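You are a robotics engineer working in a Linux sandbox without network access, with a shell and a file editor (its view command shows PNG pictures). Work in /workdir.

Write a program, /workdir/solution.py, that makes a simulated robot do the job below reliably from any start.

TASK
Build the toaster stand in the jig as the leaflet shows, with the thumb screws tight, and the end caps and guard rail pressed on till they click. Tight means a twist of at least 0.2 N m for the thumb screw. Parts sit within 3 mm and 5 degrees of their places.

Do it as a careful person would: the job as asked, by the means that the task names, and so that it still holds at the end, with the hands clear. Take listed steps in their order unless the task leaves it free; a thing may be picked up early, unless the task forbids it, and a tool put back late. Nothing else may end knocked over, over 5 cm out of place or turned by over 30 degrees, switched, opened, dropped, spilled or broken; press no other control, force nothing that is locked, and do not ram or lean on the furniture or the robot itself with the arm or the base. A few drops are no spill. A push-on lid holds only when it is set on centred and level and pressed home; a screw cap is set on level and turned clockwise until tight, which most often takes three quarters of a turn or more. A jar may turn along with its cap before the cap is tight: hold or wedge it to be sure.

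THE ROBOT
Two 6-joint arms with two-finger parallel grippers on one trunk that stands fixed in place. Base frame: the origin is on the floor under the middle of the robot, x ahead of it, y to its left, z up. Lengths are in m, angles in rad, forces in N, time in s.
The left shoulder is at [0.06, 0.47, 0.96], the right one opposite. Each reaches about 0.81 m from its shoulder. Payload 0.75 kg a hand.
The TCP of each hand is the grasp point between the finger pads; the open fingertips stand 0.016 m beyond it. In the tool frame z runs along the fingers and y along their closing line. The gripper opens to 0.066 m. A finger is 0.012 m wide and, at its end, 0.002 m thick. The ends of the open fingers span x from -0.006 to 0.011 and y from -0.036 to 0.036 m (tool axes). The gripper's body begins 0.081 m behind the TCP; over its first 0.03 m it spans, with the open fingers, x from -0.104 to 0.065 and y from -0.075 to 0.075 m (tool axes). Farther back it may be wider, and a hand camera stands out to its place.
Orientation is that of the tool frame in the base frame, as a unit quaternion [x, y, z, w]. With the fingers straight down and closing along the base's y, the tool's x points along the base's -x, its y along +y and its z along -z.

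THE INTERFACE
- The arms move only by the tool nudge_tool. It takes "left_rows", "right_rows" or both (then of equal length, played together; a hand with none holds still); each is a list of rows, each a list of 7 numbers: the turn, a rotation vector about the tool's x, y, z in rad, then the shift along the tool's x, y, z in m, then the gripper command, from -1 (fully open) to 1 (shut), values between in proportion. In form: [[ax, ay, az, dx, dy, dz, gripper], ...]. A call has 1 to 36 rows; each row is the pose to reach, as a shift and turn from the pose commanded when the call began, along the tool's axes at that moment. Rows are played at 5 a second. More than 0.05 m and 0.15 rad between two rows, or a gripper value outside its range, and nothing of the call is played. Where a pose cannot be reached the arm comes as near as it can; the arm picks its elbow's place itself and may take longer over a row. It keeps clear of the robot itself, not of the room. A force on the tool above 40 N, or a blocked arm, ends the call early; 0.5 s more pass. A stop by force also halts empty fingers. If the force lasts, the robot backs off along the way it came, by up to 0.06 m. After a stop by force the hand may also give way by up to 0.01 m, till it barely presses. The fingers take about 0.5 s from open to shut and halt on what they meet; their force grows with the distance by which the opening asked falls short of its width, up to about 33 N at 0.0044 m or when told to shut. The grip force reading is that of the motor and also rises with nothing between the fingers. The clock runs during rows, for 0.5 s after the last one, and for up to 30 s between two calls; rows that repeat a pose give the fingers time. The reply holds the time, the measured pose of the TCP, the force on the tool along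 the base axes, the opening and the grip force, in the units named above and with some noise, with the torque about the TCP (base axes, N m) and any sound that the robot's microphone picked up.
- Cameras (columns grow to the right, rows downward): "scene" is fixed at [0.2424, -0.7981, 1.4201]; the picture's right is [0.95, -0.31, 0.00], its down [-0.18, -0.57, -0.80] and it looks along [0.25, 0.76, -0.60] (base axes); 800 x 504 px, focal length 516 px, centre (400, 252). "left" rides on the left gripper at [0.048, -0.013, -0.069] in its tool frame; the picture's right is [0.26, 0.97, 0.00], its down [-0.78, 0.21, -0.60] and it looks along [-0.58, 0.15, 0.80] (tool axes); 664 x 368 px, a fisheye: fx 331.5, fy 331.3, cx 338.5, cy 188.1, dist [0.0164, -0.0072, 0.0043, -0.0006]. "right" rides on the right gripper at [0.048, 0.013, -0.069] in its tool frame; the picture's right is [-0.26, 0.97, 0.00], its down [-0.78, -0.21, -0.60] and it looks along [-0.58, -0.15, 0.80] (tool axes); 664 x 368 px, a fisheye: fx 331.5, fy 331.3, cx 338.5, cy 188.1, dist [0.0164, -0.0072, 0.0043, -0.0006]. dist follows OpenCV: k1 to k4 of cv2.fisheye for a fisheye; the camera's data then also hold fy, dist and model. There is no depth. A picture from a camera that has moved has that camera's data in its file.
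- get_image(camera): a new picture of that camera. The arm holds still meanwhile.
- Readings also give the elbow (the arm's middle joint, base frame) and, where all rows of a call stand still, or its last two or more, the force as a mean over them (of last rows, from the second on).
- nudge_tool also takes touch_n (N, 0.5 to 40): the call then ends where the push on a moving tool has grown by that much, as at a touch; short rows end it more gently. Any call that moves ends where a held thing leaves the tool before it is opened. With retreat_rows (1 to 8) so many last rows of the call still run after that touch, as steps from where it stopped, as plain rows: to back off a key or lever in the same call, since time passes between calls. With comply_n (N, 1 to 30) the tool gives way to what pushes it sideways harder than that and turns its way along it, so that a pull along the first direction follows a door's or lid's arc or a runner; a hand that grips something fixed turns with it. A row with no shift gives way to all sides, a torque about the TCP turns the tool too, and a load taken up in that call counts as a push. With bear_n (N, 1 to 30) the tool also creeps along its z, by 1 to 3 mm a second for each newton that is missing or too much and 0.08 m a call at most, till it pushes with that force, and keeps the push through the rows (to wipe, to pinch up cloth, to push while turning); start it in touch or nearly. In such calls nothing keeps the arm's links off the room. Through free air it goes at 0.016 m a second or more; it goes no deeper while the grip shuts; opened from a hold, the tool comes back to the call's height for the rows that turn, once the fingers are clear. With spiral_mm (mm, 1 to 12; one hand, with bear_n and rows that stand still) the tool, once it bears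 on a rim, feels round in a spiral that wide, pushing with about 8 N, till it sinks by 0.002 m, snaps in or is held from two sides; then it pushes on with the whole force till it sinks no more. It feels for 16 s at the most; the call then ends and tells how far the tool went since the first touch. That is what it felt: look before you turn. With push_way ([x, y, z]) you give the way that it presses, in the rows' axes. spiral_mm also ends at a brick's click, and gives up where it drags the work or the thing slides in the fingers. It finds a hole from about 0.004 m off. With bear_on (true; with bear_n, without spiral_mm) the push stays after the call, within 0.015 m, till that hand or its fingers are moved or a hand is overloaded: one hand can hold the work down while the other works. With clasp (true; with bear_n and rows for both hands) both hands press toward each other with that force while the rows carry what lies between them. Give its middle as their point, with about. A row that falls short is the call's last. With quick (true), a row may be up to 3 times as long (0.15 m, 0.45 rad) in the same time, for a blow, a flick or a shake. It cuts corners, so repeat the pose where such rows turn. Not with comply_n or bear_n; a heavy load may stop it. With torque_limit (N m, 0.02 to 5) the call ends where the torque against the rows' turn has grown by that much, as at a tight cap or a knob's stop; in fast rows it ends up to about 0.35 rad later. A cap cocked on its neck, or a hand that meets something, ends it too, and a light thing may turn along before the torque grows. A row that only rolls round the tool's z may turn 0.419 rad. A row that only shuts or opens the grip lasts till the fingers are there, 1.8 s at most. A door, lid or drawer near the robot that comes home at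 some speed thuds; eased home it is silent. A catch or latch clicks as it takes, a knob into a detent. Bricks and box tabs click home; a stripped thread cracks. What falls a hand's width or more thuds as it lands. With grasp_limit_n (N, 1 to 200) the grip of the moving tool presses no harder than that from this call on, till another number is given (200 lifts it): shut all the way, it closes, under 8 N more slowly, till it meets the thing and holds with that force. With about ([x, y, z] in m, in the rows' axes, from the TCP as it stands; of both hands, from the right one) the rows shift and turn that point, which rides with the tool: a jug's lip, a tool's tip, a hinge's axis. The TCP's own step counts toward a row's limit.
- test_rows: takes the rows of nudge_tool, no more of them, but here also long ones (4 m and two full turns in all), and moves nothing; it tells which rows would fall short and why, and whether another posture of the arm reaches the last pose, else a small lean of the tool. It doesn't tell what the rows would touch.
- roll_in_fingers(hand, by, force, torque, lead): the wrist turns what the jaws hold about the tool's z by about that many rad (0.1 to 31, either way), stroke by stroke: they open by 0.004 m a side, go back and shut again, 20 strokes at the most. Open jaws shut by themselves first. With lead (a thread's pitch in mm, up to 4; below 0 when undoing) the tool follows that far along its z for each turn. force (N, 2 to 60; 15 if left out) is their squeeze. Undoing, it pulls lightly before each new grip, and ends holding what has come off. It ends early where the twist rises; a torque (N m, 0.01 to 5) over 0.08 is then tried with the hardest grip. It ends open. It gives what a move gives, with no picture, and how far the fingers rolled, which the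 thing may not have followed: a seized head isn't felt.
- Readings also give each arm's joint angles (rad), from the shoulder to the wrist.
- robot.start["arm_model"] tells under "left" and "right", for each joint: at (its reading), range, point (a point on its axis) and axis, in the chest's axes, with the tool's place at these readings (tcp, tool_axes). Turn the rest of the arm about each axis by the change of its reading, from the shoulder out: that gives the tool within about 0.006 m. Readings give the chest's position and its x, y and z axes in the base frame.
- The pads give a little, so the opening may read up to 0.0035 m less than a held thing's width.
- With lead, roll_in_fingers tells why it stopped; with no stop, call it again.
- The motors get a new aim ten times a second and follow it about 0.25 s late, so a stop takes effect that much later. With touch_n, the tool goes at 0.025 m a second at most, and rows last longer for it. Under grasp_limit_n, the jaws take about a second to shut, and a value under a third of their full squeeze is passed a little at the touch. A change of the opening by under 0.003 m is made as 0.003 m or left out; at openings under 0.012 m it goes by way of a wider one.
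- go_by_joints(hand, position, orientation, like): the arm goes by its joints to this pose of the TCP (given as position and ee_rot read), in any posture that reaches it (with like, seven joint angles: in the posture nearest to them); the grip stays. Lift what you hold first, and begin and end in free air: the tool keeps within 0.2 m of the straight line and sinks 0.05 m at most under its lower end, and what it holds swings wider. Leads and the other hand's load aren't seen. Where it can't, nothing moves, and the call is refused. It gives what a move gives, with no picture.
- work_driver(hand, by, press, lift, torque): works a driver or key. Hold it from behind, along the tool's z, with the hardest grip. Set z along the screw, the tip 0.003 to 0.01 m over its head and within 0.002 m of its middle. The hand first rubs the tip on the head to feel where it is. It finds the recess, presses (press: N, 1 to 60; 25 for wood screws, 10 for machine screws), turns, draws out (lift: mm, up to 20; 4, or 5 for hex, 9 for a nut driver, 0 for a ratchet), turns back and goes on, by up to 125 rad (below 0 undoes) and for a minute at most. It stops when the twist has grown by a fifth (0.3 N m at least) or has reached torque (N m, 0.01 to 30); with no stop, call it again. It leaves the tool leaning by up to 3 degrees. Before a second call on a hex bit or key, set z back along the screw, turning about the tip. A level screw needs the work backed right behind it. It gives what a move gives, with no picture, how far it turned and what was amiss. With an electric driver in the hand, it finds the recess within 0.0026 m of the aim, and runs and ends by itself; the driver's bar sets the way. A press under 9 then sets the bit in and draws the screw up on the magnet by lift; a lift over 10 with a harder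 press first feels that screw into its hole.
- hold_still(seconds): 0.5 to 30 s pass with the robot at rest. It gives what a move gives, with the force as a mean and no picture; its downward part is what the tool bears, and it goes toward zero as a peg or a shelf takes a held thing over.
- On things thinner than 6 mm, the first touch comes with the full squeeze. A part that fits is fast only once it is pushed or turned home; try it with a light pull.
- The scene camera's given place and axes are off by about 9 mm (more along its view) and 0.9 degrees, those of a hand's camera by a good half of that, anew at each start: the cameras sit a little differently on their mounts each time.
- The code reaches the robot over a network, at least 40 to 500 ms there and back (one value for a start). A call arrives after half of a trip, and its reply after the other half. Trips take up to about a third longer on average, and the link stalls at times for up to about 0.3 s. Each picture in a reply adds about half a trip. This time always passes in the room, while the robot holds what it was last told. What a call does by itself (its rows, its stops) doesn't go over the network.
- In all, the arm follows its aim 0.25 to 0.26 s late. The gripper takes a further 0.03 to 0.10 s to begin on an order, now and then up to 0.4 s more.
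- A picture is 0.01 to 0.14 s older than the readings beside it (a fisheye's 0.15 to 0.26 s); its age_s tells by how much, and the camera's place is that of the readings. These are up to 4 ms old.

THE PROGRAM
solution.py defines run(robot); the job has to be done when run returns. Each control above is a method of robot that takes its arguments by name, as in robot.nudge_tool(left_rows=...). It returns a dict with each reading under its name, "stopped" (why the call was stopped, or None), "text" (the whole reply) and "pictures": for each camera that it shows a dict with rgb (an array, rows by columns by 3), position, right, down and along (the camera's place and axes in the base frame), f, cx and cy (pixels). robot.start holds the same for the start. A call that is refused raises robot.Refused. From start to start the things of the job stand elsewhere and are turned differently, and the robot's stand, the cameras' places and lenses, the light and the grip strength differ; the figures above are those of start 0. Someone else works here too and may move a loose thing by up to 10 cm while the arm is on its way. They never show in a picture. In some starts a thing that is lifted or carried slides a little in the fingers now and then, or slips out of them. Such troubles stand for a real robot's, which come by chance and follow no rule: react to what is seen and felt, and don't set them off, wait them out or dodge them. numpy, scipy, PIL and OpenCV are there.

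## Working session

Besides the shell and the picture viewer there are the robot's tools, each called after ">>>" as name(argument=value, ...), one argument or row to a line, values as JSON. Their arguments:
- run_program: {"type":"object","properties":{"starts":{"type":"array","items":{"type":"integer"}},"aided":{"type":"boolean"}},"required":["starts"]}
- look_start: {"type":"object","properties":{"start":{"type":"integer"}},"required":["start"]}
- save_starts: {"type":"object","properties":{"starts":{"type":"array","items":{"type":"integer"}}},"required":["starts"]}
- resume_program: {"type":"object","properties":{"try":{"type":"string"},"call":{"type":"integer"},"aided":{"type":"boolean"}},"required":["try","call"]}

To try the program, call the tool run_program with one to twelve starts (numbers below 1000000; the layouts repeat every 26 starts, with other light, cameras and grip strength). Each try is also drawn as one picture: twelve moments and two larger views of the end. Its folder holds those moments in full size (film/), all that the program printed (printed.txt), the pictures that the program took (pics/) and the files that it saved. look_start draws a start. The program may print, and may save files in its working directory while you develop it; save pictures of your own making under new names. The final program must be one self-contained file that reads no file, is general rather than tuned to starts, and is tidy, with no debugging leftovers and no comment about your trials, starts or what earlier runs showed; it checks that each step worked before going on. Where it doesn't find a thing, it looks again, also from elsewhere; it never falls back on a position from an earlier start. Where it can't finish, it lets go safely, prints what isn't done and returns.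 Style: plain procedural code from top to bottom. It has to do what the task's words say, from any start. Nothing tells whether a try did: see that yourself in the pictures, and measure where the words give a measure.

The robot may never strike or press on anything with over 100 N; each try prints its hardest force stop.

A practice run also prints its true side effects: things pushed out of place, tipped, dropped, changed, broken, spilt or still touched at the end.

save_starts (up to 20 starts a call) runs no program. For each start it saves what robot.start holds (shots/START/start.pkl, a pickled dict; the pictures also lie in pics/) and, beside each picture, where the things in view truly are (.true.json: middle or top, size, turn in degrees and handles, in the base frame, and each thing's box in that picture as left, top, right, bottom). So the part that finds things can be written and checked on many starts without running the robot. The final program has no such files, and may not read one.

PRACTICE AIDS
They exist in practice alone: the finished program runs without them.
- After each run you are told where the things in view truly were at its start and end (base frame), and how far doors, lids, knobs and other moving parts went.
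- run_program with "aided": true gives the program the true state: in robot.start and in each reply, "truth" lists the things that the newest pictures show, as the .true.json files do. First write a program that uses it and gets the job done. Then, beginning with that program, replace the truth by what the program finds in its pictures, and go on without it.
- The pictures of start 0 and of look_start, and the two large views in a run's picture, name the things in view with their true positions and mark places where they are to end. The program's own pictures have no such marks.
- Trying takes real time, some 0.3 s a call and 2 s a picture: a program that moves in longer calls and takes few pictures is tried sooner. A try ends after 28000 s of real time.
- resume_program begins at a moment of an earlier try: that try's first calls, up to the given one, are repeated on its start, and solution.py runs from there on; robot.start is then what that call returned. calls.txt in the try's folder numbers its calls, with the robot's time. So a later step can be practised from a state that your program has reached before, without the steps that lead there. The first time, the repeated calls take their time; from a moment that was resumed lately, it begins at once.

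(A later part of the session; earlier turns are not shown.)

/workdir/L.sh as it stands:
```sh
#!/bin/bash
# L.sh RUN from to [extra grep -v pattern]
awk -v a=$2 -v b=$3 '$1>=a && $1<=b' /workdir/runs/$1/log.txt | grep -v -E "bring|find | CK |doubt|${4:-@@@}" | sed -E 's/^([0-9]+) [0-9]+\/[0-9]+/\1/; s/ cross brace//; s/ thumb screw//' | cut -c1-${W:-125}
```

View /workdir/v/c.png

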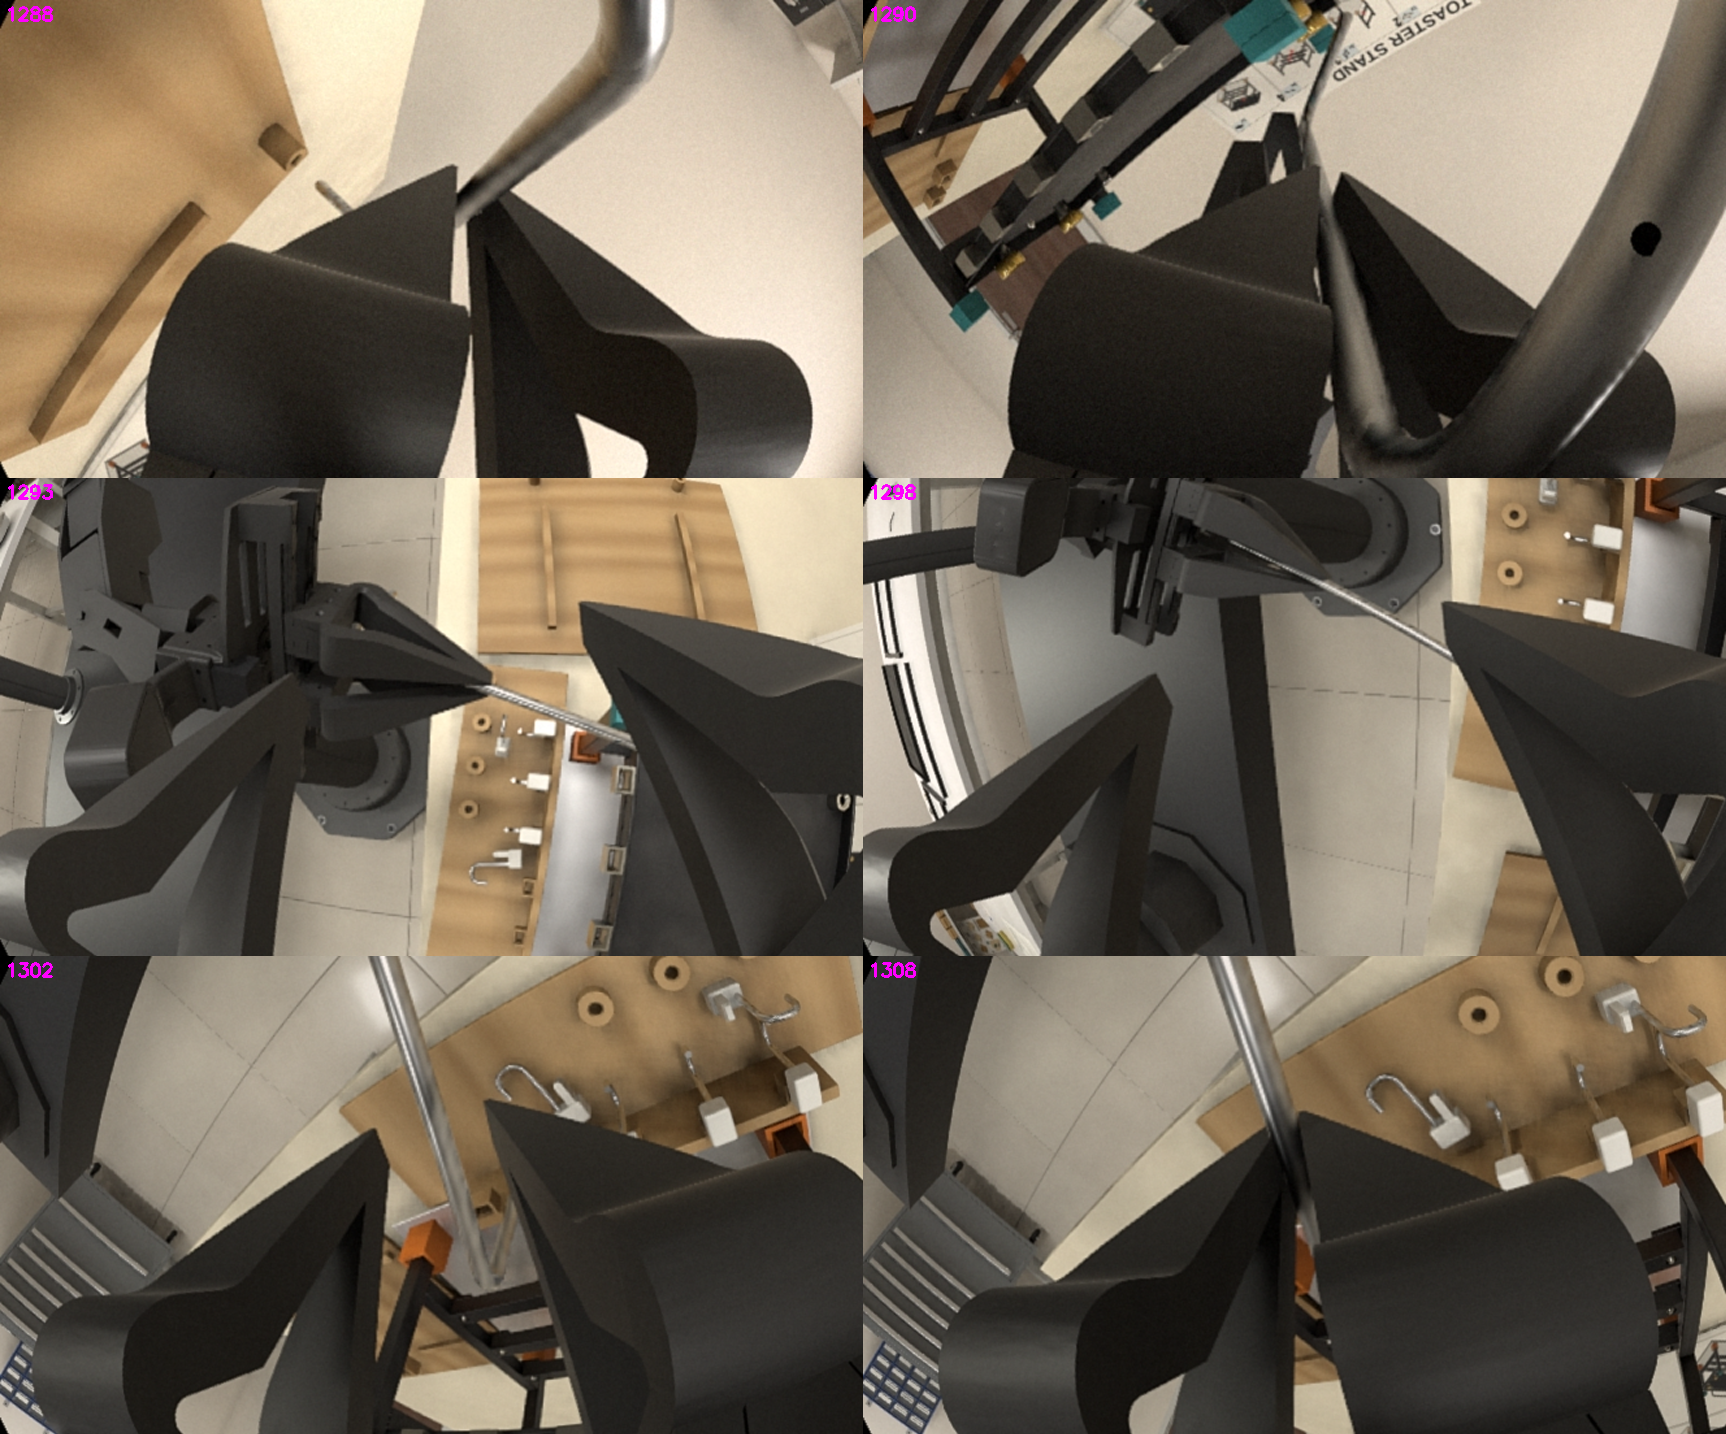

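```bash
cd /workdir && cat src/j_grasp.py
```

```text
# ---------------------------------------------------------------- choosing grips

MARGINS, LEAST_MARGIN = (0.009, 0.005), 0.0028
BACK_OFF = 0.04
PICK_LIFTS = {"frame": 0.04, "brace": 0.035, "shelf": 0.04, "screw": 0.035, "cap": 0.03, "rail": 0.04, "hook": 0.035}
GRIPS = {}


def pinches(centre, closing, approach, width, tilts, depths, cost=0.0):
    """Grips across a place of a thing (mm), leaning by each tilt about the closing line, either way round."""
    found = []
    for tilt, side, depth in itertools.product(tilts, SIDES, depths):
        R = axes_from(turn(closing * tilt * DEG) @ approach, side * closing)
        found.append((pose((centre - R @ (3, 0, depth)) * MM, R), width * MM, cost + 0.012 * max(depth - 6, 0) ** 2))
    return found


def pinches_of(kind):
    fan, half, ring = range(-90, 91, 10), range(-60, 61, 15), range(-180, 180, 10)
    if kind == "jig":
        return [pinches((-POST_X, y * FRAME_Y, z), axis, -Z, 28, fan, [6, 10]) for y in SIDES for z in (32, 39) for axis in (X, Y)]
    if kind == "frame":
        top = [pinches((x, 0, 162.5), Y, -Z, 15, fan, [3]) for x in range(-60, 61, 15)]
        return top + [pinches((x, 0, 162.5), Z, y * Y, 15, half, [3], 0.5) for x in (-65, -22, 22, 65) for y in SIDES]
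    if kind == "brace":
        flat = [pinches((x, 0, 0), Y, -Z, 15, np.arange(-60, 61, 7.5), [6, 10]) for x in range(-60, 61, 10)]
        corners = [pinches((x, 0, 0), turn(X * roll * DEG) @ Y, turn(X * roll * DEG) @ -Z, 21.1, range(-40, 41, 10), [4, 7],
                           0.8 + (x / 60) ** 2) for x in range(-80, 81, 20) for roll in (-50, -41, 41, 50)]
        return flat + corners + [pinches((x, 0, 5), Y, -Z, 15, [0], [13], 2.0) for x in (-20, 0, 20)]
    if kind == "shelf":
        tilts = (*range(-25, 26, 5), -60, -45, -35, 35, 45, 60)
        pocket = [pinches((-97.3, 0, z), X, -Z, 14.6, tilts, [9], 0.15 * (z - 13)) for z in (13, 14, 15)]
        return pocket + [pinches((-91, y, 9), Z, X, 18, half, [-8]) for y in (-38, -32, -25, 25, 32, 38)]
    if kind == "rail":
        return [pinches((x, 0, 61), turn(X * roll * DEG) @ Y, turn(X * roll * DEG) @ -Z, 6, half, [6, 14],
                        0.4 * (abs(roll) < 40) + (x / 80) ** 2) for x in range(-60, 61, 30) for roll in range(-90, 91, 15)]
    if kind == "screw":
        knob = [pinches((0, 0, 21), turn(Z * a * DEG) @ X, -Z, 25.2, ring, [6, 10]) for a in range(0, 180, 15)]
        brim = [pinches((10.5 * np.cos(a), 10.5 * np.sin(a), 21), Z, -np.array([np.cos(a), np.sin(a), 0]), 12, [0], [14.5], 1.2)
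                for a in np.arange(0, 360, 10) * DEG]
        return knob + brim + [pinches((0, 0, 7), axis, -Z, 14, ring, [10], 1.5) for axis in (X, Y)]
    if kind == "cap":
        sides = [pinches((0, 0, 10), axis, -Z, 21.8, ring, [8, 11]) for axis in (X, Y)]
        corners = [pinches((0, 0, z), turn(Z * a * DEG) @ X, -Z, 30.4, range(-85, 86, 5), [7, 11], 0.8 + 0.05 * (z + abs(a % 90 - 45)))
                   for a in (35, 45, 55, 125, 135, 145) for z in (10, 14)]
        return sides + corners + [pinches((0, 0, 9), Z, X, 18, range(0, 360, 15), [9], 1.0)]
    head = [pinches((-5, 0, z), axis, -Z, width, ring, [9, 11, 13], 0.15 * (z - 7)) for axis, width in ((X, 19.2), (Y, 13.8)) for z in (7, 9)]
    shank = [pinches((-11, 0, -25), turn(Z * a * DEG) @ X, -Z, 3, range(0, 360, 20), [13], 1.5) for a in range(0, 180, 30)]
    ends = [pinches((x, y, -1.75), Z, X, 29.5, ring, [12], 0.7 - 0.1 * x + 0.1 * abs(y)) for x in (0, -3) for y in (-2.5, 0, 2.5)]
    brink = [pinches((-5, 0, z), X, side * Y, 19.2, range(-40, 41, 10), [17.5], 0.5) for side in SIDES for z in (5, 8)]
    return head + shank + ends + brink + [pinches((-17, 0, -38), Y, Z, 3, range(0, 360, 15), [9], 1.0)]


def grips_of(kind):
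    """The poses of the tool on a thing, in the thing's axes, with their widths and how little each is liked."""
    if kind not in GRIPS:
        tools, widths, costs = map(np.array, zip(*itertools.chain(*pinches_of(kind))))
        clear = np.ones(len(tools), bool)
        for arm, back in itertools.product(world.arms.values(), (0, 0.012, 0.025)):
            balls = hand_at(arm, backed(tools, back), widths + 2 * MARGINS[-1])
            clear &= gap_to(balls.reshape(-1, 4), FORMS[kind], np.eye(4)).reshape(len(tools), -1).min(1) > 1.5 * MM
        GRIPS[kind] = Record(tools=tools[clear], widths=widths[clear], costs=costs[clear])
    return GRIPS[kind]


def backed(T, distance):
    return T @ pose((0, 0, -distance))


def raised(T, height):
    return pose(height * Z) @ T


def drawn_forth(T):
    """The shelf's pose when it has been drawn toward the robot and away from the frame beside it."""
    ahead = carry(inverse(things_of("jig")[0].pose), T[:3, 3])[0]
    return T @ pose((0.018, -np.clip(ahead + 0.121, 0.04, 0.06) * np.sign(T[0, 1]), 0))


def tipping(T):
    """The shelf's poses as the side with the pockets is raised about the other, and then all of it."""
    starts = [T @ pose((-0.018 * min(1, k / 5), 0, 0)) for k in range(17)]
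    poses = [turned(start, 4 * k * DEG * T[:3, 1], carry(start, (0.085, 0, 0))) for k, start in enumerate(starts)]
    return np.array(poses + [raised(poses[-1], 0.04)])


def hand_at(arm, tools, openings):
    """The balls of a hand for many poses, each with its own opening."""
    balls = placed_balls(tools, hand_balls(arm, 0))
    sides = np.repeat([0.5, -0.5, 0], [len(FINGER_BALLS), len(FINGER_BALLS), len(body_balls(1))])
    balls[..., :3] += sides[:, None] * (tools[:, :3, 1] * openings[:, None])[:, None]
    return balls


def reach_cost(arm, mass, *stages):
    """How hard it is for an arm to take a load through poses that lie near each other; infinite if it can't."""
    q = joints_for(arm, np.array(stages), true_shoulder(arm)) - arm.errors[OFFSETS]
    room = leeway(q).min(0)
    cost = 0.6 * ramp(room, 0.3, 0) ** 2 + 1.2 * ramp(q[0, ..., 2], 1.2, 0.42) ** 2 + 0.5 * ramp(q[0, ..., 4], 0.6, 0.15)
    usable = (room > 0.04 - 0.025 * world.boldness) & (np.ptp(q, axis=0).max(-1) < 1) & (q[0, ..., 2] > least_bend(mass))
    return np.where(usable, cost + ramp(q[0, ..., 2] - least_bend(mass), 0.4, 0) ** 2, np.inf)


def way_cost(thing, a, b):
    """How long the way between joint angles is; on a very long one the shelf would be rolled over."""
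    return (0.5 + 8 * thing.mass) * joint_span(a, b) + 20 * (thing.kind == "shelf") * ramp(np.abs(a - b).max(-1), 2.3, 3)


def room_cost(arm, tools, widths, lift, placed):
    """How tight it is for the hand to get to these poses and lift from them, and the margin to open the fingers by."""
    def gap(chosen, poses, openings):
        return np.concatenate([room_gap(hand_at(arm, poses[part], openings[part]), placed)
                               for part in np.array_split(chosen, len(chosen) // 300 + 1)]) + 0.8 * MM * world.boldness

    margins = np.array(MARGINS + (LEAST_MARGIN,) * (world.boldness > 0))
    gaps, free = np.full((len(margins), len(tools)), -1.0), np.arange(len(tools))
    for k in reversed(range(len(margins))):
        gaps[k, free] = gap(free, tools, widths + 2 * margins[k])
        free = free[gaps[k, free] > 0]
    free = np.nonzero(gaps[-1] > 0)[0]
    if len(free):
        links = chain(arm, joints_for(arm, tools[free], true_shoulder(arm)), true_shoulder(arm))
        others = [room_gap(link_balls(links), placed) - 8 * MM]
        others += [gap(free, backed(tools, back), widths + 2 * margins[-1]) for back in (0.012, 0.025, BACK_OFF)]
        others += [gap(free, raised(tools, share * lift), widths) for share in (0, 0.5, 1)]
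        gaps[:, free] = np.minimum(gaps[:, free], np.min(others, 0))
    costs = np.where(gaps > 0.3 * MM, 2.5 * ramp(gaps, 7 * MM, 0) ** 2 + 0.3 * ramp(gaps, 0.025, 0), np.inf)
    costs += np.array([0, 0.3, 1.8])[:len(margins), None]
    return costs.min(0), margins[costs.argmin(0)]


def costs_at(arm, thing, grips, poses, lift, chosen=None, load=None):
    """For each pose of a thing and each grip, how hard it is to take it or leave it there, and the fingers' margin."""
    poses, chosen = np.array(poses)[:, None], slice(None) if chosen is None else chosen
    costs, tools = np.full((len(poses), len(grips.costs)), np.inf), poses @ grips.tools[chosen]
    costs[:, chosen] = reach_cost(arm, thing.mass if load is None else load, tools, raised(tools, lift), backed(tools, BACK_OFF))
    costs[:, chosen] += weight_cost(thing, poses, grips.tools[chosen])
    margins, (i, k) = np.zeros(costs.shape), np.nonzero(costs < 9)
    if len(i):
        tools = poses[i, 0] @ grips.tools[k]
        keys = np.round(np.column_stack([tools[:, :3].reshape(-1, 12), grips.widths[k]]) * 2000 + 0.123)
        _, first, same = np.unique(keys, axis=0, return_index=True, return_inverse=True)
        yielding = [other for other in world.things if world.boldness > 1 and other.kind in SMALL and not other.done]
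        room, margin = room_cost(arm, tools[first], grips.widths[k][first], lift, obstacles([thing, *yielding]))
        margins[i, k] = margin[same]
        costs[i, k] += room[same]
    return np.where(margins > 0, costs, np.inf), margins


def lies_loose(thing):
    """Whether it is a small thing that does not stand in a hole."""
    places = usual_places(thing.kind) if thing.kind in ("screw", "hook") else []
    return thing.kind in SMALL and not thing.lodged and all(apart_from(place(thing), T) > 4 * MM for T in places)


def costs_of_taking(arm, thing, grips):
    """For each grip, how hard it is to take a thing from where it rests, the fingers' margin and the joints after it."""
    T, lift = place(thing), 0.003 if thing.kind == "shelf" or lies_loose(thing) else PICK_LIFTS[thing.kind]
    (costs,), (margins,) = costs_at(arm, thing, grips, [T], lift, load=min(thing.mass, 0.2))
    if thing.kind == "brace" and not thing.lodged:
        costs[grips.widths > 16 * MM] = np.inf
    if thing.kind == "shelf":
        tools, T = tipping(T)[:, None] @ grips.tools, tipping(T)[-1]
        costs += reach_cost(arm, 0.2, tools[:-1], tools[1:]).max(0) + reach_cost(arm, thing.mass, tools[-1]) - 1
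        gaps = np.min([room_gap(hand_at(arm, each, grips.widths), obstacles([thing])) for each in tools[2::2]], 0)
        costs += np.where(grips.widths < 16 * MM, 9 * ramp(gaps, 0.008, 0), np.inf)
    return Record(costs=costs + grips.costs, margins=margins, q=readings_for(arm, T @ grips.tools))


def costs_of_leaving(arm, thing, grips, goals, lift, chosen=None):
    """For each grip, how hard it is to leave a thing at the easiest of some goals, that goal, the margin and the joints."""
    poses = np.array([goal.pose for goal in goals])
    costs, margins = costs_at(arm, thing, grips, poses, lift, chosen)
    costs += [[goal.cost] for goal in goals]
    if thing.kind == "shelf":
        costs[:, grips.widths < 16 * MM] = np.inf
    best = costs.argmin(0)
    return Record(costs=costs.min(0), goals=[goals[k] for k in best], margins=margins[best, np.arange(len(best))],
                  q=readings_for(arm, poses[best] @ grips.tools))


def grip_of(arm, grips, k, margin):
    return Record(arm=arm, tool=grips.tools[k], width=grips.widths[k], cost=grips.costs[k], margin=margin)


def cheapest(plans):
    return min((plan for plan in plans if plan and np.isfinite(plan.cost)), key=lambda plan: plan.cost, default=None)


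def drawing_plan(thing, poses, chosen=None):
    """The easiest grip by which to draw a thing through some poses without lifting it, or None."""
    grips, plans = grips_of(thing.kind), []
    for arm in world.arms.values():
        costs, margins = costs_at(arm, thing, grips, poses, 0.006, chosen, load=0.2)
        total = costs.sum(0) + grips.costs
        grip = grip_of(arm, grips, total.argmin(), margins[:, total.argmin()].min())
        plans.append(Record(way="draw", cost=total.min(), first=grip, last=grip, to=Record(pose=poses[-1])))
    return cheapest(plans)


def raking_plan(thing):
    """The easiest way to drag a thing out of a nook under the tips of the shut fingers, or None."""
    T, placed, plans = place(thing), obstacles([thing]), []
    middle = carry(T, (-0.005, 0, 0.0065)) if thing.kind == "hook" else middle_of(thing.form, T)
    top, balls = np.append(middle[:2], carry(T, thing.form.corners)[:, 2].max()), placed_balls(raised(T, 2 * MM), thing.form.balls)
    shifts = 0.03 * spin(np.arange(24) * np.pi / 12, 2)[:, :, 0]
    moving = balls + np.pad(shifts, ((0, 0), (0, 1)))[:, None, None] * np.linspace(0.25, 1, 4)[:, None, None]
    probes = np.pad((top + shifts)[:, None] + np.outer((0.005, 0.02, 0.035, 0.05), Z), ((0, 0), (0, 0), (0, 1)))
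    merits = gaps_to(probes.reshape(-1, 4), placed).reshape(len(shifts), -1).mean(1) + 2 * np.minimum(room_gap(moving, placed), 0).sum(1)
    shift = shifts[np.argmax(merits - np.maximum(place(things_of("jig")[0])[0, 3] - 0.25 - (top + shifts)[:, 0], 0))]
    tools = [pose(top, turn(a * DEG * Z) @ turn(tilt * DEG * axis) @ turn(np.pi * Y)) @ pose((-0.004, 0, -0.016))
             for a in range(0, 360, 15) for tilt in range(-50, 51, 10) for axis in (X, Y)]
    for arm in world.arms.values():
        touching = np.array(tools)
        tips = hand_at(arm, touching, np.zeros(len(tools)))
        touching[:, :3, 3] += top - tips[np.arange(len(tools)), (tips[..., 2] - tips[..., 3]).argmin(1), :3] + MM * Z
        ends = pose(shift) @ touching
        costs = reach_cost(arm, 0, touching, ends, backed(touching, BACK_OFF)) + RANDOM.random(len(tools)) + touching[:, 2, 2]
        for poses in (touching, ends):
            costs += room_cost(arm, poses, np.full(len(tools), -2 * LEAST_MARGIN), 0.005, placed)[0]
        grip = Record(arm=arm, tool=inverse(T) @ touching[costs.argmin()], margin=0)
        plans.append(Record(way="rake", cost=20 + costs.min(), first=grip, last=grip, to=Record(pose=shifted(T, shift))))
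    return cheapest(plans)


def some_of(costs, count):
    """A mixed choice of the cheaper grips, as a mask."""
    chosen = np.zeros(len(costs), bool)
    chosen[np.argsort(costs - RANDOM.gumbel(size=len(costs)))[:count]] = True
    return chosen & np.isfinite(costs)


def hands_apart(giver, taker, grips, a, b):
    """For pairs of grips on one thing, how near the two hands come to each other."""
    sets = []
    for arm, chosen in ((giver, a), (taker, b)):
        openings = grips.widths[chosen] + 2 * MARGINS[-1]
        balls = hand_at(arm, grips.tools[chosen], openings - MARGINS[-1])[:, ::2]
        sets.append((balls, hand_at(arm, backed(grips.tools[chosen], 0.015), openings)[:, 1::2]))
    ours, theirs = (np.concatenate(pair, 1).astype(np.float32) for pair in sets)
    flat = theirs.reshape(-1, 4)
    return np.array([((cdist(flat[:, :3], balls[:, :3]) - balls[:, 3]).min(1) - flat[:, 3]).reshape(len(b), -1).min(1)
                     for balls in ours])


def hand_over_plan(thing, grips, giver, start, end):
    """The cheapest way to pass a thing to the other hand, or None: both grips and the pose in the air."""
    taker = other_arm(giver)
    a, b = (np.nonzero(some_of(each.costs, 45 if thing.mass < HEAVY else 14))[0] for each in (start, end))
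    if not len(a) or not len(b):
        return None
    by_pocket = thing.kind == "shelf" and (giver if grips.widths[a].min() < 16 * MM else taker)
    gaps = hands_apart(giver, taker, grips, a, b)
    pairs = start.costs[a, None] + end.costs[b] + np.where(gaps > 3 * MM, 2 * ramp(gaps, 0.025, 0) ** 2, np.inf)
    count = min(5000, 1200000 // pairs.size, 60000 // len(a))
    poses = np.tile(np.eye(4), (count, 1, 1, 1))
    if thing.kind == "shelf":
        yaws, leans, rolls = RANDOM.uniform((25, 60, -10), (120, 90, 10), (count, 3)).T * DEG
        poses[:, 0, :3, :3] = spin(-by_pocket.sign * yaws, 2) @ spin(leans, 1) @ spin(rolls, 2)
        poses[:, 0, :3, 3] = RANDOM.uniform((0.24, -0.08, 0.98), (0.38, 0.08, 1.2), (count, 3))
    else:
        leans = Rotation.from_rotvec(RANDOM.normal(size=(count, 3)) * (1, 1, 0) * (0.8 if thing.mass < 0.08 else 0.1))
        poses[:, 0, :3, :3] = spin(RANDOM.uniform(-np.pi, np.pi, count), 2) @ leans.as_matrix()
        poses[:, 0, :3, 3] = RANDOM.uniform((0.3, -0.15, 0.9), (0.52, 0.15, 1.15), (count, 3))
    poses[:, 0, :3, 3] -= poses[:, 0, :3, :3] @ grips.tools[a, :3, 3].mean(0)
    poses = poses[room_gap(placed_balls(poses[:, 0], thing.form.balls), obstacles([thing])) > 0.03]
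    ours, theirs = (reach_cost(arm, min(thing.mass, 0.42), poses @ tools, backed(poses @ tools, BACK_OFF))
                    + (33 if arm is by_pocket else 3) * weight_cost(thing, poses, tools)
                    + way_cost(thing, readings_for(arm, poses @ tools), q)
                    for arm, tools, q in ((giver, grips.tools[a], start.q[a]), (taker, grips.tools[b], end.q[b])))
    total = pairs + ours[:, :, None] + theirs[:, None] + 2 * poses[:, :, 2, 3, None] - 2
    for h, i, k in zip(*np.unravel_index(np.argsort(total, None)[:300:3], total.shape)):
        if np.isfinite(total[h, i, k]):
            balls = [arm_balls(arm, true_links(arm, readings_for(arm, poses[h, 0] @ grips.tools[n])), 0.03)
                     for arm, n in ((giver, a[i]), (taker, b[k]))]
            forearms = min(ball_gap(balls[0][-6:], balls[1]), ball_gap(balls[1][-6:], balls[0]))
            if min(forearms, room_gap(np.vstack(balls), obstacles([thing]))) > 0.025:
                return Record(way="hand over", cost=total[h, i, k] + (3 if thing.kind in SMALL else 1.5), to=Record(pose=poses[h, 0]),
                              first=grip_of(giver, grips, a[i], start.margins[a[i]]), last=grip_of(taker, grips, b[k], end.margins[b[k]]))
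    return None


def floor_spots():
    """Points on the small tray's floor and on the mounted shelf, where a small thing can be laid."""
    grids = {"small tray": ((8, 24, 40), range(-145, 146, 29), [8.4]), "shelf": ((-55, -25, 5), range(-96, 97, 32), [4])}
    floors = things_of("small tray") + mounted("shelf")
    return [spot for floor in floors for spot in carry(place(floor), np.multiply(list(itertools.product(*grids[floor.kind])), MM))]


def laid_at(thing, spots, turns):
    """Poses of a thing, turned so, with its middle over these spots and its lowest point on them; and the room round it."""
    corners = thing.form.corners @ np.swapaxes(turns, 1, 2)
    poses = np.tile(np.eye(4), (len(spots), 1, 1))
    poses[:, :3, :3], poses[:, :3, 3] = turns, spots - (corners.min(1) + np.ptp(corners, axis=1) * (0.5, 0.5, 0))
    above, beside = (room_gap(placed_balls(raised(poses, height), thing.form.balls), obstacles([thing])) for height in (0.012, 0.004))
    return poses, above, beside


def stations_for(thing):
    """Free poses in which a brace can be laid on its tray, or a small thing on a floor, to be taken anew."""
    others = [(other.form, place(other)) for other in world.things if other.kind == thing.kind and not in_hand(other)]
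    rests = {"cap": [np.eye(3), turn(np.pi / 2 * X), turn(-np.pi / 2 * X), turn(np.pi / 2 * Y), turn(-np.pi / 2 * Y)],
             "hook": RESTS["hook"][1:], "screw": [turn(69 * DEG * axis) for axis in (X, Y, -X, -Y)]}.get(thing.kind)
    poses, spots = [], np.array(floor_spots())
    if thing.kind == "brace" and not thing.lodged:
        poses = [T @ pose(R=turn(yaw * Z)) for T in usual_places("brace") for yaw in (0, np.pi)]
    elif rests and len(spots):
        turns = spin(RANDOM.uniform(0, 2 * np.pi, 700), 2) @ np.array(rests)[RANDOM.integers(len(rests), size=700)]
        poses, above, beside = laid_at(thing, spots[RANDOM.integers(len(spots), size=700)], turns)
        poses = poses[(above > 9 * MM) & (beside > 2 * MM)][:130]
    return [Record(pose=T, seat=None, cost=2.0 * thing.moves + 3 * (thing.kind == "hook" and T[2, 2] < -0.9)) for T in poses
            if not others or room_gap(placed_balls(T, thing.form.balls), others) > 8 * MM]


def stops_on_the_way(thing, grips, stops, ends):
    """Those of some resting places from which a thing goes most easily to its goal, with the cost of that."""
    poses = [stop.pose for stop in stops]
    onward = np.min([(costs_at(arm, thing, grips, poses, 0.03, some_of(ends[arm.name].costs, 25))[0] + ends[arm.name].costs).min(1)
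                     for arm in world.arms.values()], 0)
    return [Record(**{**vars(stops[k]), "pose": raised(stops[k].pose, drop), "cost": stops[k].cost + onward[k] + 250 * drop})
            for k in np.argsort(onward)[:40] if np.isfinite(onward[k])
            for drop in ((0, 0.003, 0.007) if in_hand(thing) and not stops[k].seat else (0,))]


def grips_with_own(arm):
    """The grips on a held thing, the present one first."""
    return joined(Record(tools=inverse(arm.held.pose)[None], widths=[arm.width], costs=[arm.grip_cost]), grips_of(arm.held.kind))


def costs_in_place(arm, grips, chosen):
    return Record(costs=np.where(chosen, grips.costs, np.inf), margins=np.full(len(chosen), MARGINS[-1]), q=np.tile(arm.q, (len(chosen), 1)))


def plan_move(thing, goals, lodgings, shunned):
    """The next leg of the easiest way of a thing to one of its goals, or None: two grips and what lies between."""
    arms, holder = list(world.arms.values()), in_hand(thing)
    grips, starts, ends, plans = grips_with_own(holder) if holder else grips_of(thing.kind), {}, {}, []
    for arm in arms:
        own = (np.arange(len(grips.costs)) == 0) & (arm is holder)
        starts[arm.name] = costs_in_place(arm, grips, own) if holder else costs_of_taking(arm, thing, grips)
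        ends[arm.name] = costs_of_leaving(arm, thing, grips, goals, hover_of(thing.kind))
        ends[arm.name].costs += 2 * grips.costs
        for grip in shunned:
            if grip.arm is arm and arm is not holder:
                (ends if holder else starts)[arm.name].costs += 2 * ramp(abs(grips.tools - grip.tool).max((1, 2)), 0.6, 0)
    if not any(np.isfinite(end.costs).any() for end in ends.values()):
        return None
    if not any(np.isfinite(start.costs).any() for start in starts.values()):
        return raking_plan(thing) if world.boldness and thing.raked < 3 and thing.kind in (*SMALL, "brace") else None

    def carrying(way, arm, end, more):
        start = starts[arm.name]
        total = start.costs + end.costs + way_cost(thing, start.q, end.q) + more
        k = total.argmin()
        return Record(way=way, cost=total[k], first=grip_of(arm, grips, k, start.margins[k]),
                      last=grip_of(arm, grips, k, end.margins[k]), to=end.goals[k])

    def handing(arm, end):
        return hand_over_plan(thing, grips, arm, starts[arm.name], end)

    def good_enough():
        return cheapest(plans) and cheapest(plans).cost < 3 + 2 * bool(holder)

    plans += [carrying("direct", arm, ends[arm.name], -grips.costs) for arm in arms]
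    if not good_enough():
        plans += [handing(arm, ends[other_arm(arm).name]) for arm in arms]
    stops = [] if good_enough() or not goals[0].seat else stations_for(thing) + lodgings
    stops = stops and stops_on_the_way(thing, grips, stops, ends)
    if stops:
        plans += [carrying("stop", arm, costs_of_leaving(arm, thing, grips, stops, 0.03, some_of(starts[arm.name].costs, 40)), 0)
                  for arm in arms]
    if stops and not cheapest(plans):
        chosen = some_of(grips.costs, 250)
        plans += [handing(arm, costs_of_leaving(other_arm(arm), thing, grips, stops[:20], 0.03, chosen)) for arm in arms]
    if world.boldness and not holder and thing.kind in SMALL:
        anyhow = {name: Record(**vars(start), goals=goals[:1] * len(grips.costs)) for name, start in starts.items()}
        plans += [carrying("set aside", arm, anyhow[arm.name], 15) for arm in arms]
    return cheapest(plans)
```

```bash
cd /workdir && W=150 ./L.sh 044_start165 1300 1403 "sink|wiggled| view " | head -20; grep -E "find hook" runs/044_start165/log.txt | sed -E 's/^([0-9]+) [0-9]+\/[0-9]+/\1/' | awk '($1<70 || $1>1300)' | grep -E "\*|\[(39|40|41)[0-9]" | cut -c1-120 | head -50
```

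```text
1303 where 0.82 110.0 stray 0.84 111.0 [-2.2 -0.3 -4.1 -0.1 -0.4 0.4]
1303 seen hook 2 0.82 110.0 True
1303 PLAN none
1403 PLAN none
1403 PLAN none
1403 PLAN none
1403 from home [-0.2 0.1 -0.1] -0.36
40 find hook * [351.2 -170.2 755.0] tilt 84.3 fit 0.81 hue 0.70 n 287
40 find hook * [337.7 -18.5 756.7] tilt 90.1 fit 0.78 hue 0.70 n 346
40 find hook * [362.0 -138.5 785.6] tilt 2.72 fit 0.79 hue 0.69 n 276
40 find hook * [378.9 117.8 756.7] tilt 105.7 fit 0.77 hue 0.78 n 418
40 find hook - [392.7 140.6 777.7] tilt 174.0 fit 0.40 hue 0.32 n 355
1315 find hook - [392.4 -155.3 767.0] tilt 175.3 fit 0.37 hue 0.33 n 244
1318 find hook - [409.7 -50.5 772.6] tilt 152.0 fit 0.70 hue 0.35 n 77
1318 find hook - [401.9 95.9 769.8] tilt 172.2 fit 0.44 hue 0.32 n 132
1318 find hook - [396.7 13.2 778.4] tilt 175.5 fit 0.58 hue 0.12 n 64
1328 find hook - [402.8 -38.8 778.0] tilt 168.3 fit 0.67 hue 0.28 n 105
1356 find hook - [394.9 -83.2 801.7] tilt 48.7 fit 0.68 hue 0.40 n 109
1356 find hook - [408.4 -65.2 755.7] tilt 115.3 fit 0.62 hue 0.38 n 51
1356 find hook - [417.3 -82.7 759.5] tilt 78.3 fit 0.61 hue 0.49 n 79
1377 find hook - [407.3 -463.2 781.1] tilt 177.8 fit 0.36 hue 0.00 n 12
1385 find hook - [416.6 60.4 752.6] tilt 70.3 fit 0.38 hue 0.52 n 133
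1385 find hook - [416.4 10.4 780.2] tilt 180.0 fit 0.00 hue 0.08 n 0
1403 find hook * [751.7 -45.0 778.5] tilt 171.2 fit 0.76 hue 0.07 n 164
```

```bash
cd /workdir && cat src/i_find.py
```

```text
# ---------------------------------------------------------------- finding things

CUES = {"frame": ("dark",), "shelf": ("dark",), "brace": ("dark",), "rail": ("steel",), "cap": ("teal",),
        "screw": ("brass", "steel"), "hook": ("white", "steel"), "frame tray": ("wood",), "shelf tray": ("wood",),
        "small tray": ("wood",)}
COUNTS = {"frame": 2, "shelf": 1, "brace": 3, "rail": 1, "frame tray": 1, "shelf tray": 1, "small tray": 1, "cap": 4,
          "screw": 4, "hook": 5}
RESTS = {"hook": [np.eye(3), turn(np.pi * X), turn(83 * DEG * X), turn(-83 * DEG * X)],
         "screw": [np.eye(3), turn(np.pi * X), turn(69 * DEG * X)]}
RAISED = {"frame": 0.012, "shelf": 0.025, "brace": 0.03, "rail": 0.012, "cap": 0.04, "screw": 0.04, "hook": 0.04}
TRAY_PLACES = {"cap": ("small tray", 0, [(0, -32 - 42 * k, 8.5) for k in range(4)]),
               "screw": ("small tray", 0, [(0, 153 - 46.3 * k, 22.8) for k in range(4)]),
               "hook": ("small tray", 0, [(71.2, k * POCKET_PITCH, 58.6) for k in range(-2, 3)]),
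               "frame": ("frame tray", 0, [(0, -9, 8.4), (0, -74, 8.4)]),
               "brace": ("frame tray", 0, [(0, 54 + 44 * k, 24) for k in range(3)]),
               "shelf": ("shelf tray", 90, [(0, 6.5, 20.4)]),
               "rail": ("shelf tray", 0, [(0, 143, 8.5)])}


def depths_of(view):
    """For every fourth pixel, how far the camera sees before a known thing is in the way; 0 on the arms."""
    height, width = view.rgb.shape[:2]
    grid = np.stack(np.meshgrid(np.arange(1.5, width, 4), np.arange(1.5, height, 4)), -1)
    eye, known, depths = view.pose[:3, 3], gather(obstacles([arm.held for arm in world.arms.values()], False)), []
    for pixels in np.array_split(grid.reshape(-1, 2), 12):
        rays, far = rays_of(view, pixels), np.full(len(pixels), 2.0)
        clear = in_picture(view, pixels, 0) & (crossings(eye, rays, far, view.hulls, 1.5 * MM) == 2)
        depths.append(clear * crossings(eye, rays, far, known, 0))
    return cv2.erode(np.concatenate(depths).reshape(grid.shape[:2]).astype(np.float32), np.ones((2, 2)))


def strange_edges(view):
    """How near each pixel is to an edge that no known thing accounts for."""
    edges, pieces = thin_edges(view).max(0).astype(np.float32) / 100, thing_hulls()
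    for thing in world.things:
        line = outline(view, thing.form, place(thing), pieces, spacing=1)
        for pixel, normal in zip(line.pixels[::2], line.normal[::2]):
            along = 3 * np.array([-normal[1], normal[0]])
            cv2.line(edges, np.round(pixel - along).astype(int), np.round(pixel + along).astype(int), 0, 5)
    return blurred(cv2.dilate(edges, np.ones((3, 3))), 1.2)


def field_of(views, tones, low, high, pitch):
    """In a box of cells, how surely each holds something of a tone: all views that have it in sight should agree."""
    axes = [np.arange(a, b + pitch, pitch, dtype=np.float32) for a, b in zip(low, high)]
    layer = np.stack(np.meshgrid(axes[0], axes[1], np.float32(0), indexing="ij"), -1)[:, :, 0]
    count = np.zeros((len(axes[2]), *layer.shape[:2]), np.float32)
    doubt = np.zeros((len(tones), *count.shape), np.float32)
    for view in views:
        refresh(view)
        depths = depths_of(view)
        images = [strange_edges(view) if tone == "steel" else tone_maps(view, 0)[TONES.index(tone)] * np.float32(0.01)
                  for tone in tones]
        eye, R = view.pose[:3, 3].astype(np.float32), view.pose[:3, :3].astype(np.float32)
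        for k, z in enumerate(axes[2]):
            local = (layer - eye) @ R + z * R[2]
            pixels, distance = project(view, local), np.sqrt(np.einsum("ijk,ijk->ij", local, local))
            seen = distance < cv2.remap(depths, (pixels - 1.5) / 4, None, cv2.INTER_NEAREST) + MM
            weight = (seen & (local[..., 2] > 0.03)) * np.minimum(1, 120 * pitch / distance)
            count[k] += weight
            for total, image in zip(doubt, images):
                total[k] += weight * (1 - cv2.remap(image, pixels, None, cv2.INTER_LINEAR))
    take_reading(world.reading)
    values = np.exp(-2.5 * (doubt + 0.3) / (count + 0.3))
    values[:, :, [0, -1]] = values[:, :, :, [0, -1]] = values[:, -1] = 0
    return Record(low=np.array(low, np.float32), pitch=pitch, values=dict(zip(tones, values)))


def cells_of(field, points):
    depth, length, width = next(iter(field.values.values())).shape
    x, y, z = (np.clip((points[..., k] - field.low[k]) / field.pitch + 0.5, 0, size - 1).astype(np.int32)
               for k, size in enumerate((length, width, depth)))
    return (z * length + x) * width + y


def probes_of(kind, tone):
    """Points just inside the pieces of a tone, and points just outside the shape."""
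    form = FORMS[kind]
    own = (form.tone == TONES.index(tone)) & ((form.left[:, 2] + form.right[:, 2] > -0.5) | (kind in SMALL))
    points, outward = form.points[own], unit(form.left + form.right)[own]
    if tone == "wood":
        outward = unit(outward * (1, 1, 0))
    inner = points - outward * {"steel": 1, "dark": 6, "wood": 8}.get(tone, 4) * MM
    outer = points + outward * (7 if kind in SMALL else 12) * MM
    outer = outer[gap_to(np.pad(outer, ((0, 0), (0, 1))), form, np.eye(4)) > 5 * MM]
    return scattered(inner, 40 // len(CUES[kind])), scattered(outer, 40 // len(CUES[kind]))


def proposals(kind, field):
    """Poses at which a field suggests the thing at rest near the field's floor, the best first."""
    probes = {tone: probes_of(kind, tone) for tone in CUES[kind]}
    anchors = probes[CUES[kind][0]][0]
    heat = field.values[CUES[kind][0]]
    around = cv2.blur(heat.reshape(-1, heat.shape[2]), (int(0.05 / field.pitch),) * 2).reshape(heat.shape)
    heat = (np.maximum(heat - 0.8 * around, 0) ** 2).astype(float).ravel() + 1e-12
    seeds = 60000
    z, x, y = np.unravel_index(RANDOM.choice(len(heat), seeds, p=heat / heat.sum()), around.shape)
    rests = np.array(RESTS.get(kind, [np.eye(3)]))
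    R = spin(RANDOM.uniform(-np.pi, np.pi, seeds), 2) @ rests[RANDOM.integers(len(rests), size=seeds)]
    if kind in ("hook", "screw"):
        R[::2] = Rotation.random(seeds // 2, rng=RANDOM).as_matrix()
    p = field.low + field.pitch * np.column_stack([x, y, z])
    p -= np.einsum("nij,nj->ni", R, anchors[RANDOM.integers(len(anchors), size=seeds)])
    middle, corners = FORMS[kind].points.mean(0), scattered(FORMS[kind].corners, 24)
    size = np.linalg.norm(FORMS[kind].points - middle, axis=1).max()
    tilt = {"hook": 0.7, "screw": 0.7, "cap": 0.2, "brace": 0.25}.get(kind, 0.0)
    for scale in np.append(np.geomspace(3, 0.4, 12) * field.pitch, 0):
        lowest = (R[:, 2] @ corners.T).min(1) + p[:, 2]
        p[:, 2] += np.clip(lowest, TABLE, max(field.low[2] - 2 * MM, TABLE) + RAISED.get(kind, 0)) - lowest
        score = np.zeros(len(p))
        for part in np.array_split(np.arange(len(p)), len(p) // 5000 + 1):
            turns, shifts = np.swapaxes(R[part], 1, 2).astype(np.float32), p[part, None].astype(np.float32)
            for tone, (inner, outer) in probes.items():
                values = field.values[tone].ravel()
                inner, outer = inner @ turns + shifts, outer @ turns + shifts
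                score[part] += values[cells_of(field, inner)].mean(1) - values[cells_of(field, outer)].mean(1)
        centres, order = p + R @ middle, np.argsort(-score)[:20000]
        cells = np.column_stack([centres / 0.02, R[:, :, 0] * 1.2 * (kind != "screw"), R[:, :, 2] * 1.2])
        best = order[np.sort(np.unique(np.round(cells[order]), axis=0, return_index=True)[1])][:200]
        R, p, centres, score = R[best], p[best], centres[best], score[best]
        if scale:
            noise = RANDOM.normal(size=(16 * len(best), 6)) * scale * RANDOM.uniform(0.2, 1, (16 * len(best), 1))
            noise[:len(best)] = 0
            R = Rotation.from_rotvec(noise[:, :3] * (tilt, tilt, 1) / size).as_matrix() @ np.tile(R, (16, 1, 1))
            p = np.tile(centres, (16, 1)) + noise[:, 3:] * (1, 1, 0.6) - R @ middle
    return [(pose(*both), value / len(probes)) for both, value in zip(zip(p, R), score)]


def apart_from(A, B):
    """How far two poses of a small thing are apart, whatever its turn about its own axis."""
    return norm(A[:3, 3] - B[:3, 3]) + 0.015 * norm(A[:3, 2] - B[:3, 2])


def best_views(kind, views, T, count):
    """The views that show most of a thing at this pose."""
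    pieces = joined(gather([(FORMS[kind], T)]), thing_hulls())
    shown = [len(outline(view, FORMS[kind], T, pieces, view.hulls, 8).index) for view in views]
    return [views[k] for k in np.argsort(shown)[::-1][:count] if shown[k] > 3]


def try_pose(kind, views, T, slacks=(4.0, 1.0)):
    """Lay a thing on the edges of the pictures near a pose; gives the pose, how well it fits and its merit."""
    form, blockers = FORMS[kind], thing_hulls()
    size = np.ptp(form.corners, axis=0).max() / 2
    for slack in slacks:
        angle = slack * MM / size / DEG * (1.5 if kind in SMALL else 1)
        level = 1 if kind in SMALL or kind == "brace" else 0.1
        M = step_at(middle_of(form, T), T[:3, 3])
        spread = size_of((angle * level, angle * level, angle), (slack, slack, 0.1 if "tray" in kind else slack))
        step, _, fit, count = lay_on(views, form, T, M @ spread @ M.T, blockers)
        T = moved(T, step)
    usual = kind == "cap" and T[2, 2] > 0.95 or any(apart_from(T, seat) < 3 * MM for seat in usual_places(kind))
    return Record(pose=T, fit=fit, count=count, merit=(fit - 0.5 + 0.12 * usual) * count)


def overlap(kind, T):
    """The share of a thing's outline that would lie inside other things."""
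    balls = placed_balls(T, FORMS[kind].balls)
    gaps = [gap_to(balls, thing.form, place(thing)) - (4 if thing.kind == kind else -2) * MM for thing in world.things]
    return float((np.min([*gaps, balls[:, 2] - TABLE + 3 * MM], 0) < 0).mean())


def tray_places(kind):
    """The places that a tray has for parts of a kind, in the tray's axes."""
    _, yaw, places = TRAY_PLACES[kind]
    return [pose(np.multiply(at, MM), turn(yaw * DEG * Z)) for at in places]


def usual_places(kind):
    """Where parts of a kind would be if they were in their tray, and where a tray would be under its large parts."""
    if kind in TRAY_PLACES:
        return [place(tray) @ at for tray in things_of(TRAY_PLACES[kind][0]) for at in tray_places(kind)]
    under = [place(part) @ inverse(at) for part in things_of(kind.split()[0]) for at in tray_places(part.kind)]
    return [pose((*T[:2, 3], TABLE), turn(yaw_of(T) * Z)) for T in under]


def variants(kind, T):
    """Poses in which a thing looks much as in this one."""
    if kind in ("frame", "shelf"):
        return [T @ pose(R=turn(np.pi * Z))]
    if "tray" in kind:
        return [turned(T, np.pi * Z, middle_of(FORMS[kind], T))]
    if kind == "cap":
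        quarters = [X, -X, Y, -Y, 2 * X]
        return [turned(T, T[:3, :3] @ axis * np.pi / 2, middle_of(FORMS[kind], T)) for axis in quarters]
    return []


def rough_scores(kind, views, T, blockers, shifts):
    """How well a pose lies on the pictures' edges after each of some shifts."""
    pieces, scores = joined(gather([(FORMS[kind], T)]), blockers), np.zeros(len(shifts))
    for view in views:
        line = outline(view, FORMS[kind], T, pieces, view.hulls, 5)
        scores += map_score(view, line, line.pixels + np.tensordot(shifts, line.slope, (1, 2)), 2) - 0.15 * len(line.index)
    return scores


def best_pose(kind, views, poses, count, likely=()):
    """Of several poses of a thing at one place, the one that fits the pictures best; the likely ones are all tried."""
    views, blockers = best_views(kind, views, poses[0], 4), thing_hulls()
    if kind == "brace":
        T = try_pose(kind, views, poses[0]).pose
        poses, count = [*poses, *(T @ pose(x * X) for x in np.arange(-0.12, 0.121, 0.008))], 2
    shifts = 2.5 * MM * np.array(list(itertools.product((0, -1, 1), repeat=3)))
    poses = sorted(poses, key=lambda T: 200 * overlap(kind, T) - rough_scores(kind, views, T, blockers, shifts).max())
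    tried = [try_pose(kind, views, T) for T in poses[:count]] + [try_pose(kind, views, T, (1.2,)) for T in likely]
    best = max(tried, key=lambda each: each.merit * (overlap(kind, each.pose) < 0.15))
    return max([best] + [try_pose(kind, views, T, (2, 1)) for T in variants(kind, best.pose)], key=lambda each: each.merit)


def blank(field, form, T):
    """Take a thing out of a field."""
    hot = np.flatnonzero(np.maximum.reduce(list(field.values.values())) > 0.15)
    z, x, y = np.unravel_index(hot, next(iter(field.values.values())).shape)
    balls = np.column_stack([field.low + field.pitch * np.column_stack([x, y, z]), 0 * x])
    for part in np.array_split(np.arange(len(hot)), len(hot) // 20000 + 1):
        inside = hot[part][gap_to(balls[part], form, T) < max(2 * field.pitch, 4 * MM)]
        for values in field.values.values():
            values.ravel()[inside] = 0.1


def judged(kind, found, field):
    """A find is good if it lies on the edges, has its colour, rests on something and is not inside anything."""
    tone, corners = CUES[kind][0], placed_balls(found.pose, np.pad(FORMS[kind].corners, ((0, 0), (0, 1))))
    found.hue = field.values[tone].ravel()[cells_of(field, carry(found.pose, probes_of(kind, tone)[0]))].mean()
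    afloat = kind in SMALL and room_gap(corners, obstacles(walls=False)) > 4 * MM
    enough = (found.fit - 0.5) * found.count > 42 if kind == "hook" else found.count > (100 if kind in SMALL else 200)
    coloured = found.hue > 0.25 * (kind in SMALL) or kind == "hook" and found.fit > 0.74
    found.good = enough and coloured and found.fit > 0.62 + 0.1 * afloat and overlap(kind, found.pose) < 0.15
    if found.good:
        blank(field, FORMS[kind], found.pose)
    return found


def next_find(kind, views, field):
    """The thing that the field suggests most, laid on the pictures' edges; None if it suggests nothing."""
    suggested = [(T, score) for T, score in proposals(kind, field)[:80] if score > 0.08 and overlap(kind, T) < 0.3]
    if not suggested:
        return None
    head = FORMS[kind].middles[0] if kind in SMALL else FORMS[kind].points.mean(0)
    poses, likely = ([T for T in some if norm(carry(T, head) - carry(suggested[0][0], head)) < 0.016]
                     for some in ([T for T, _ in suggested], usual_places(kind) + [lost.pose for lost in world.lost if lost.kind == kind]))
    found = best_pose(kind, views, poses[:40 if kind in SMALL else 6], {"hook": 4, "screw": 3}.get(kind, 1), likely)
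    if not judged(kind, found, field).good:
        blank(field, FORMS[kind], suggested[0][0])
    return found


def upturned_hook(views, field):
    """A hook that stands on its head in the shade shows little but its wire; the likeliest one."""
    wires = field.values["steel"][int(0.036 / field.pitch):int(0.062 / field.pitch)]
    heat = blurred(wires.max(0), 2)
    i, k = np.unravel_index(heat.argmax(), heat.shape)
    wires[:, max(i - 8, 0):i + 9, max(k - 8, 0):k + 9] = 0
    spot, steps = field.low + (i * field.pitch, k * field.pitch, 0.011), np.arange(-12, 13) * 2.5 * MM
    shifts, options = np.array(list(itertools.product(steps, steps, (0, 0.0083, 0.012)))), []
    views = best_views("hook", views, pose(spot + 0.03 * Z), 6)
    for yaw in range(0, 360, 15):
        T = pose(spot, turn(yaw * DEG * Z) @ turn(np.pi * X))
        scores = rough_scores("hook", views, T, gather([]), shifts)
        options += [(scores[n], shifted(T, shifts[n])) for n in np.argsort(-scores)[:3]]
    poses = [T for _, T in sorted(options, key=lambda option: -option[0])]
    return judged("hook", best_pose("hook", views, poses[:30], 3), field)


def missing(kinds):
    return [kind for kind in kinds if len(things_of(kind)) < COUNTS[kind]]


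def take_in(kind, views, found):
    """Add a good find to what is known; a doubtful one is noted as a place to look at again."""
    if DEBUG: DEBUG(kind, found, found.good)  #D
    if found.good:
        level = 3 if kind in SMALL else 1 if kind == "brace" else 0.3
        thing = add_thing(kind, found.pose, size_of((level, level, 3 if kind in SMALL else 1), 2))
        for view in best_views(kind, views, found.pose, 4):
            measure(view, thing, thing.form, place(thing), thing_hulls(thing))
        take_reading(world.reading)
    elif kind in SMALL and found.fit > 0.45 and found.hue > 0.45:
        world.hints.append(Record(kind=kind, pose=found.pose, merit=found.merit))


def find_missing(kind, views, field):
    """Find the missing things of a kind: in their usual places first, then wherever the field suggests them."""
    usual = [best_pose(kind, views, [T], 1) for T in usual_places(kind) if kind not in SMALL and missing([kind])]
    for found in sorted(usual, key=lambda found: -found.merit):
        if missing([kind]):
            take_in(kind, views, judged(kind, found, field))
    wires, doubtful = field.values["steel"].copy() if kind == "hook" else None, 0
    while missing([kind]) and doubtful < 5 and (found := next_find(kind, views, field)):
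        take_in(kind, views, found)
        doubtful += not found.good
    if kind == "hook":
        field.values["steel"] = wires
        for hook in things_of("hook"):
            blank(field, hook.form, place(hook))
        for _ in range(10):
            if missing([kind]):
                take_in(kind, views, upturned_hook(views, field))


def note_bearers():
    """Parts that stand in a tray go along with it."""
    for thing, tray in itertools.product(world.things, world.things):
        if thing.parent is None and thing.kind in TRAY_PLACES and "tray" in tray.kind:
            corners = carry(inverse(tray.pose) @ thing.pose, thing.form.corners)
            if corners[:, 2].min() > 5 * MM and (abs(corners.mean(0) - middle_of(tray.form, np.eye(4))) < np.ptp(tray.form.corners, axis=0) / 2)[:2].all():
                attach(thing, tray)


def search_in(kinds, views, low, high, pitch):
    if missing(kinds):
        field = field_of(views, sorted({tone for kind in missing(kinds) for tone in CUES[kind]}), low, high, pitch)
        for kind in missing(kinds):
            find_missing(kind, views, field)
        note_bearers()
DEBUG = None  #D
```

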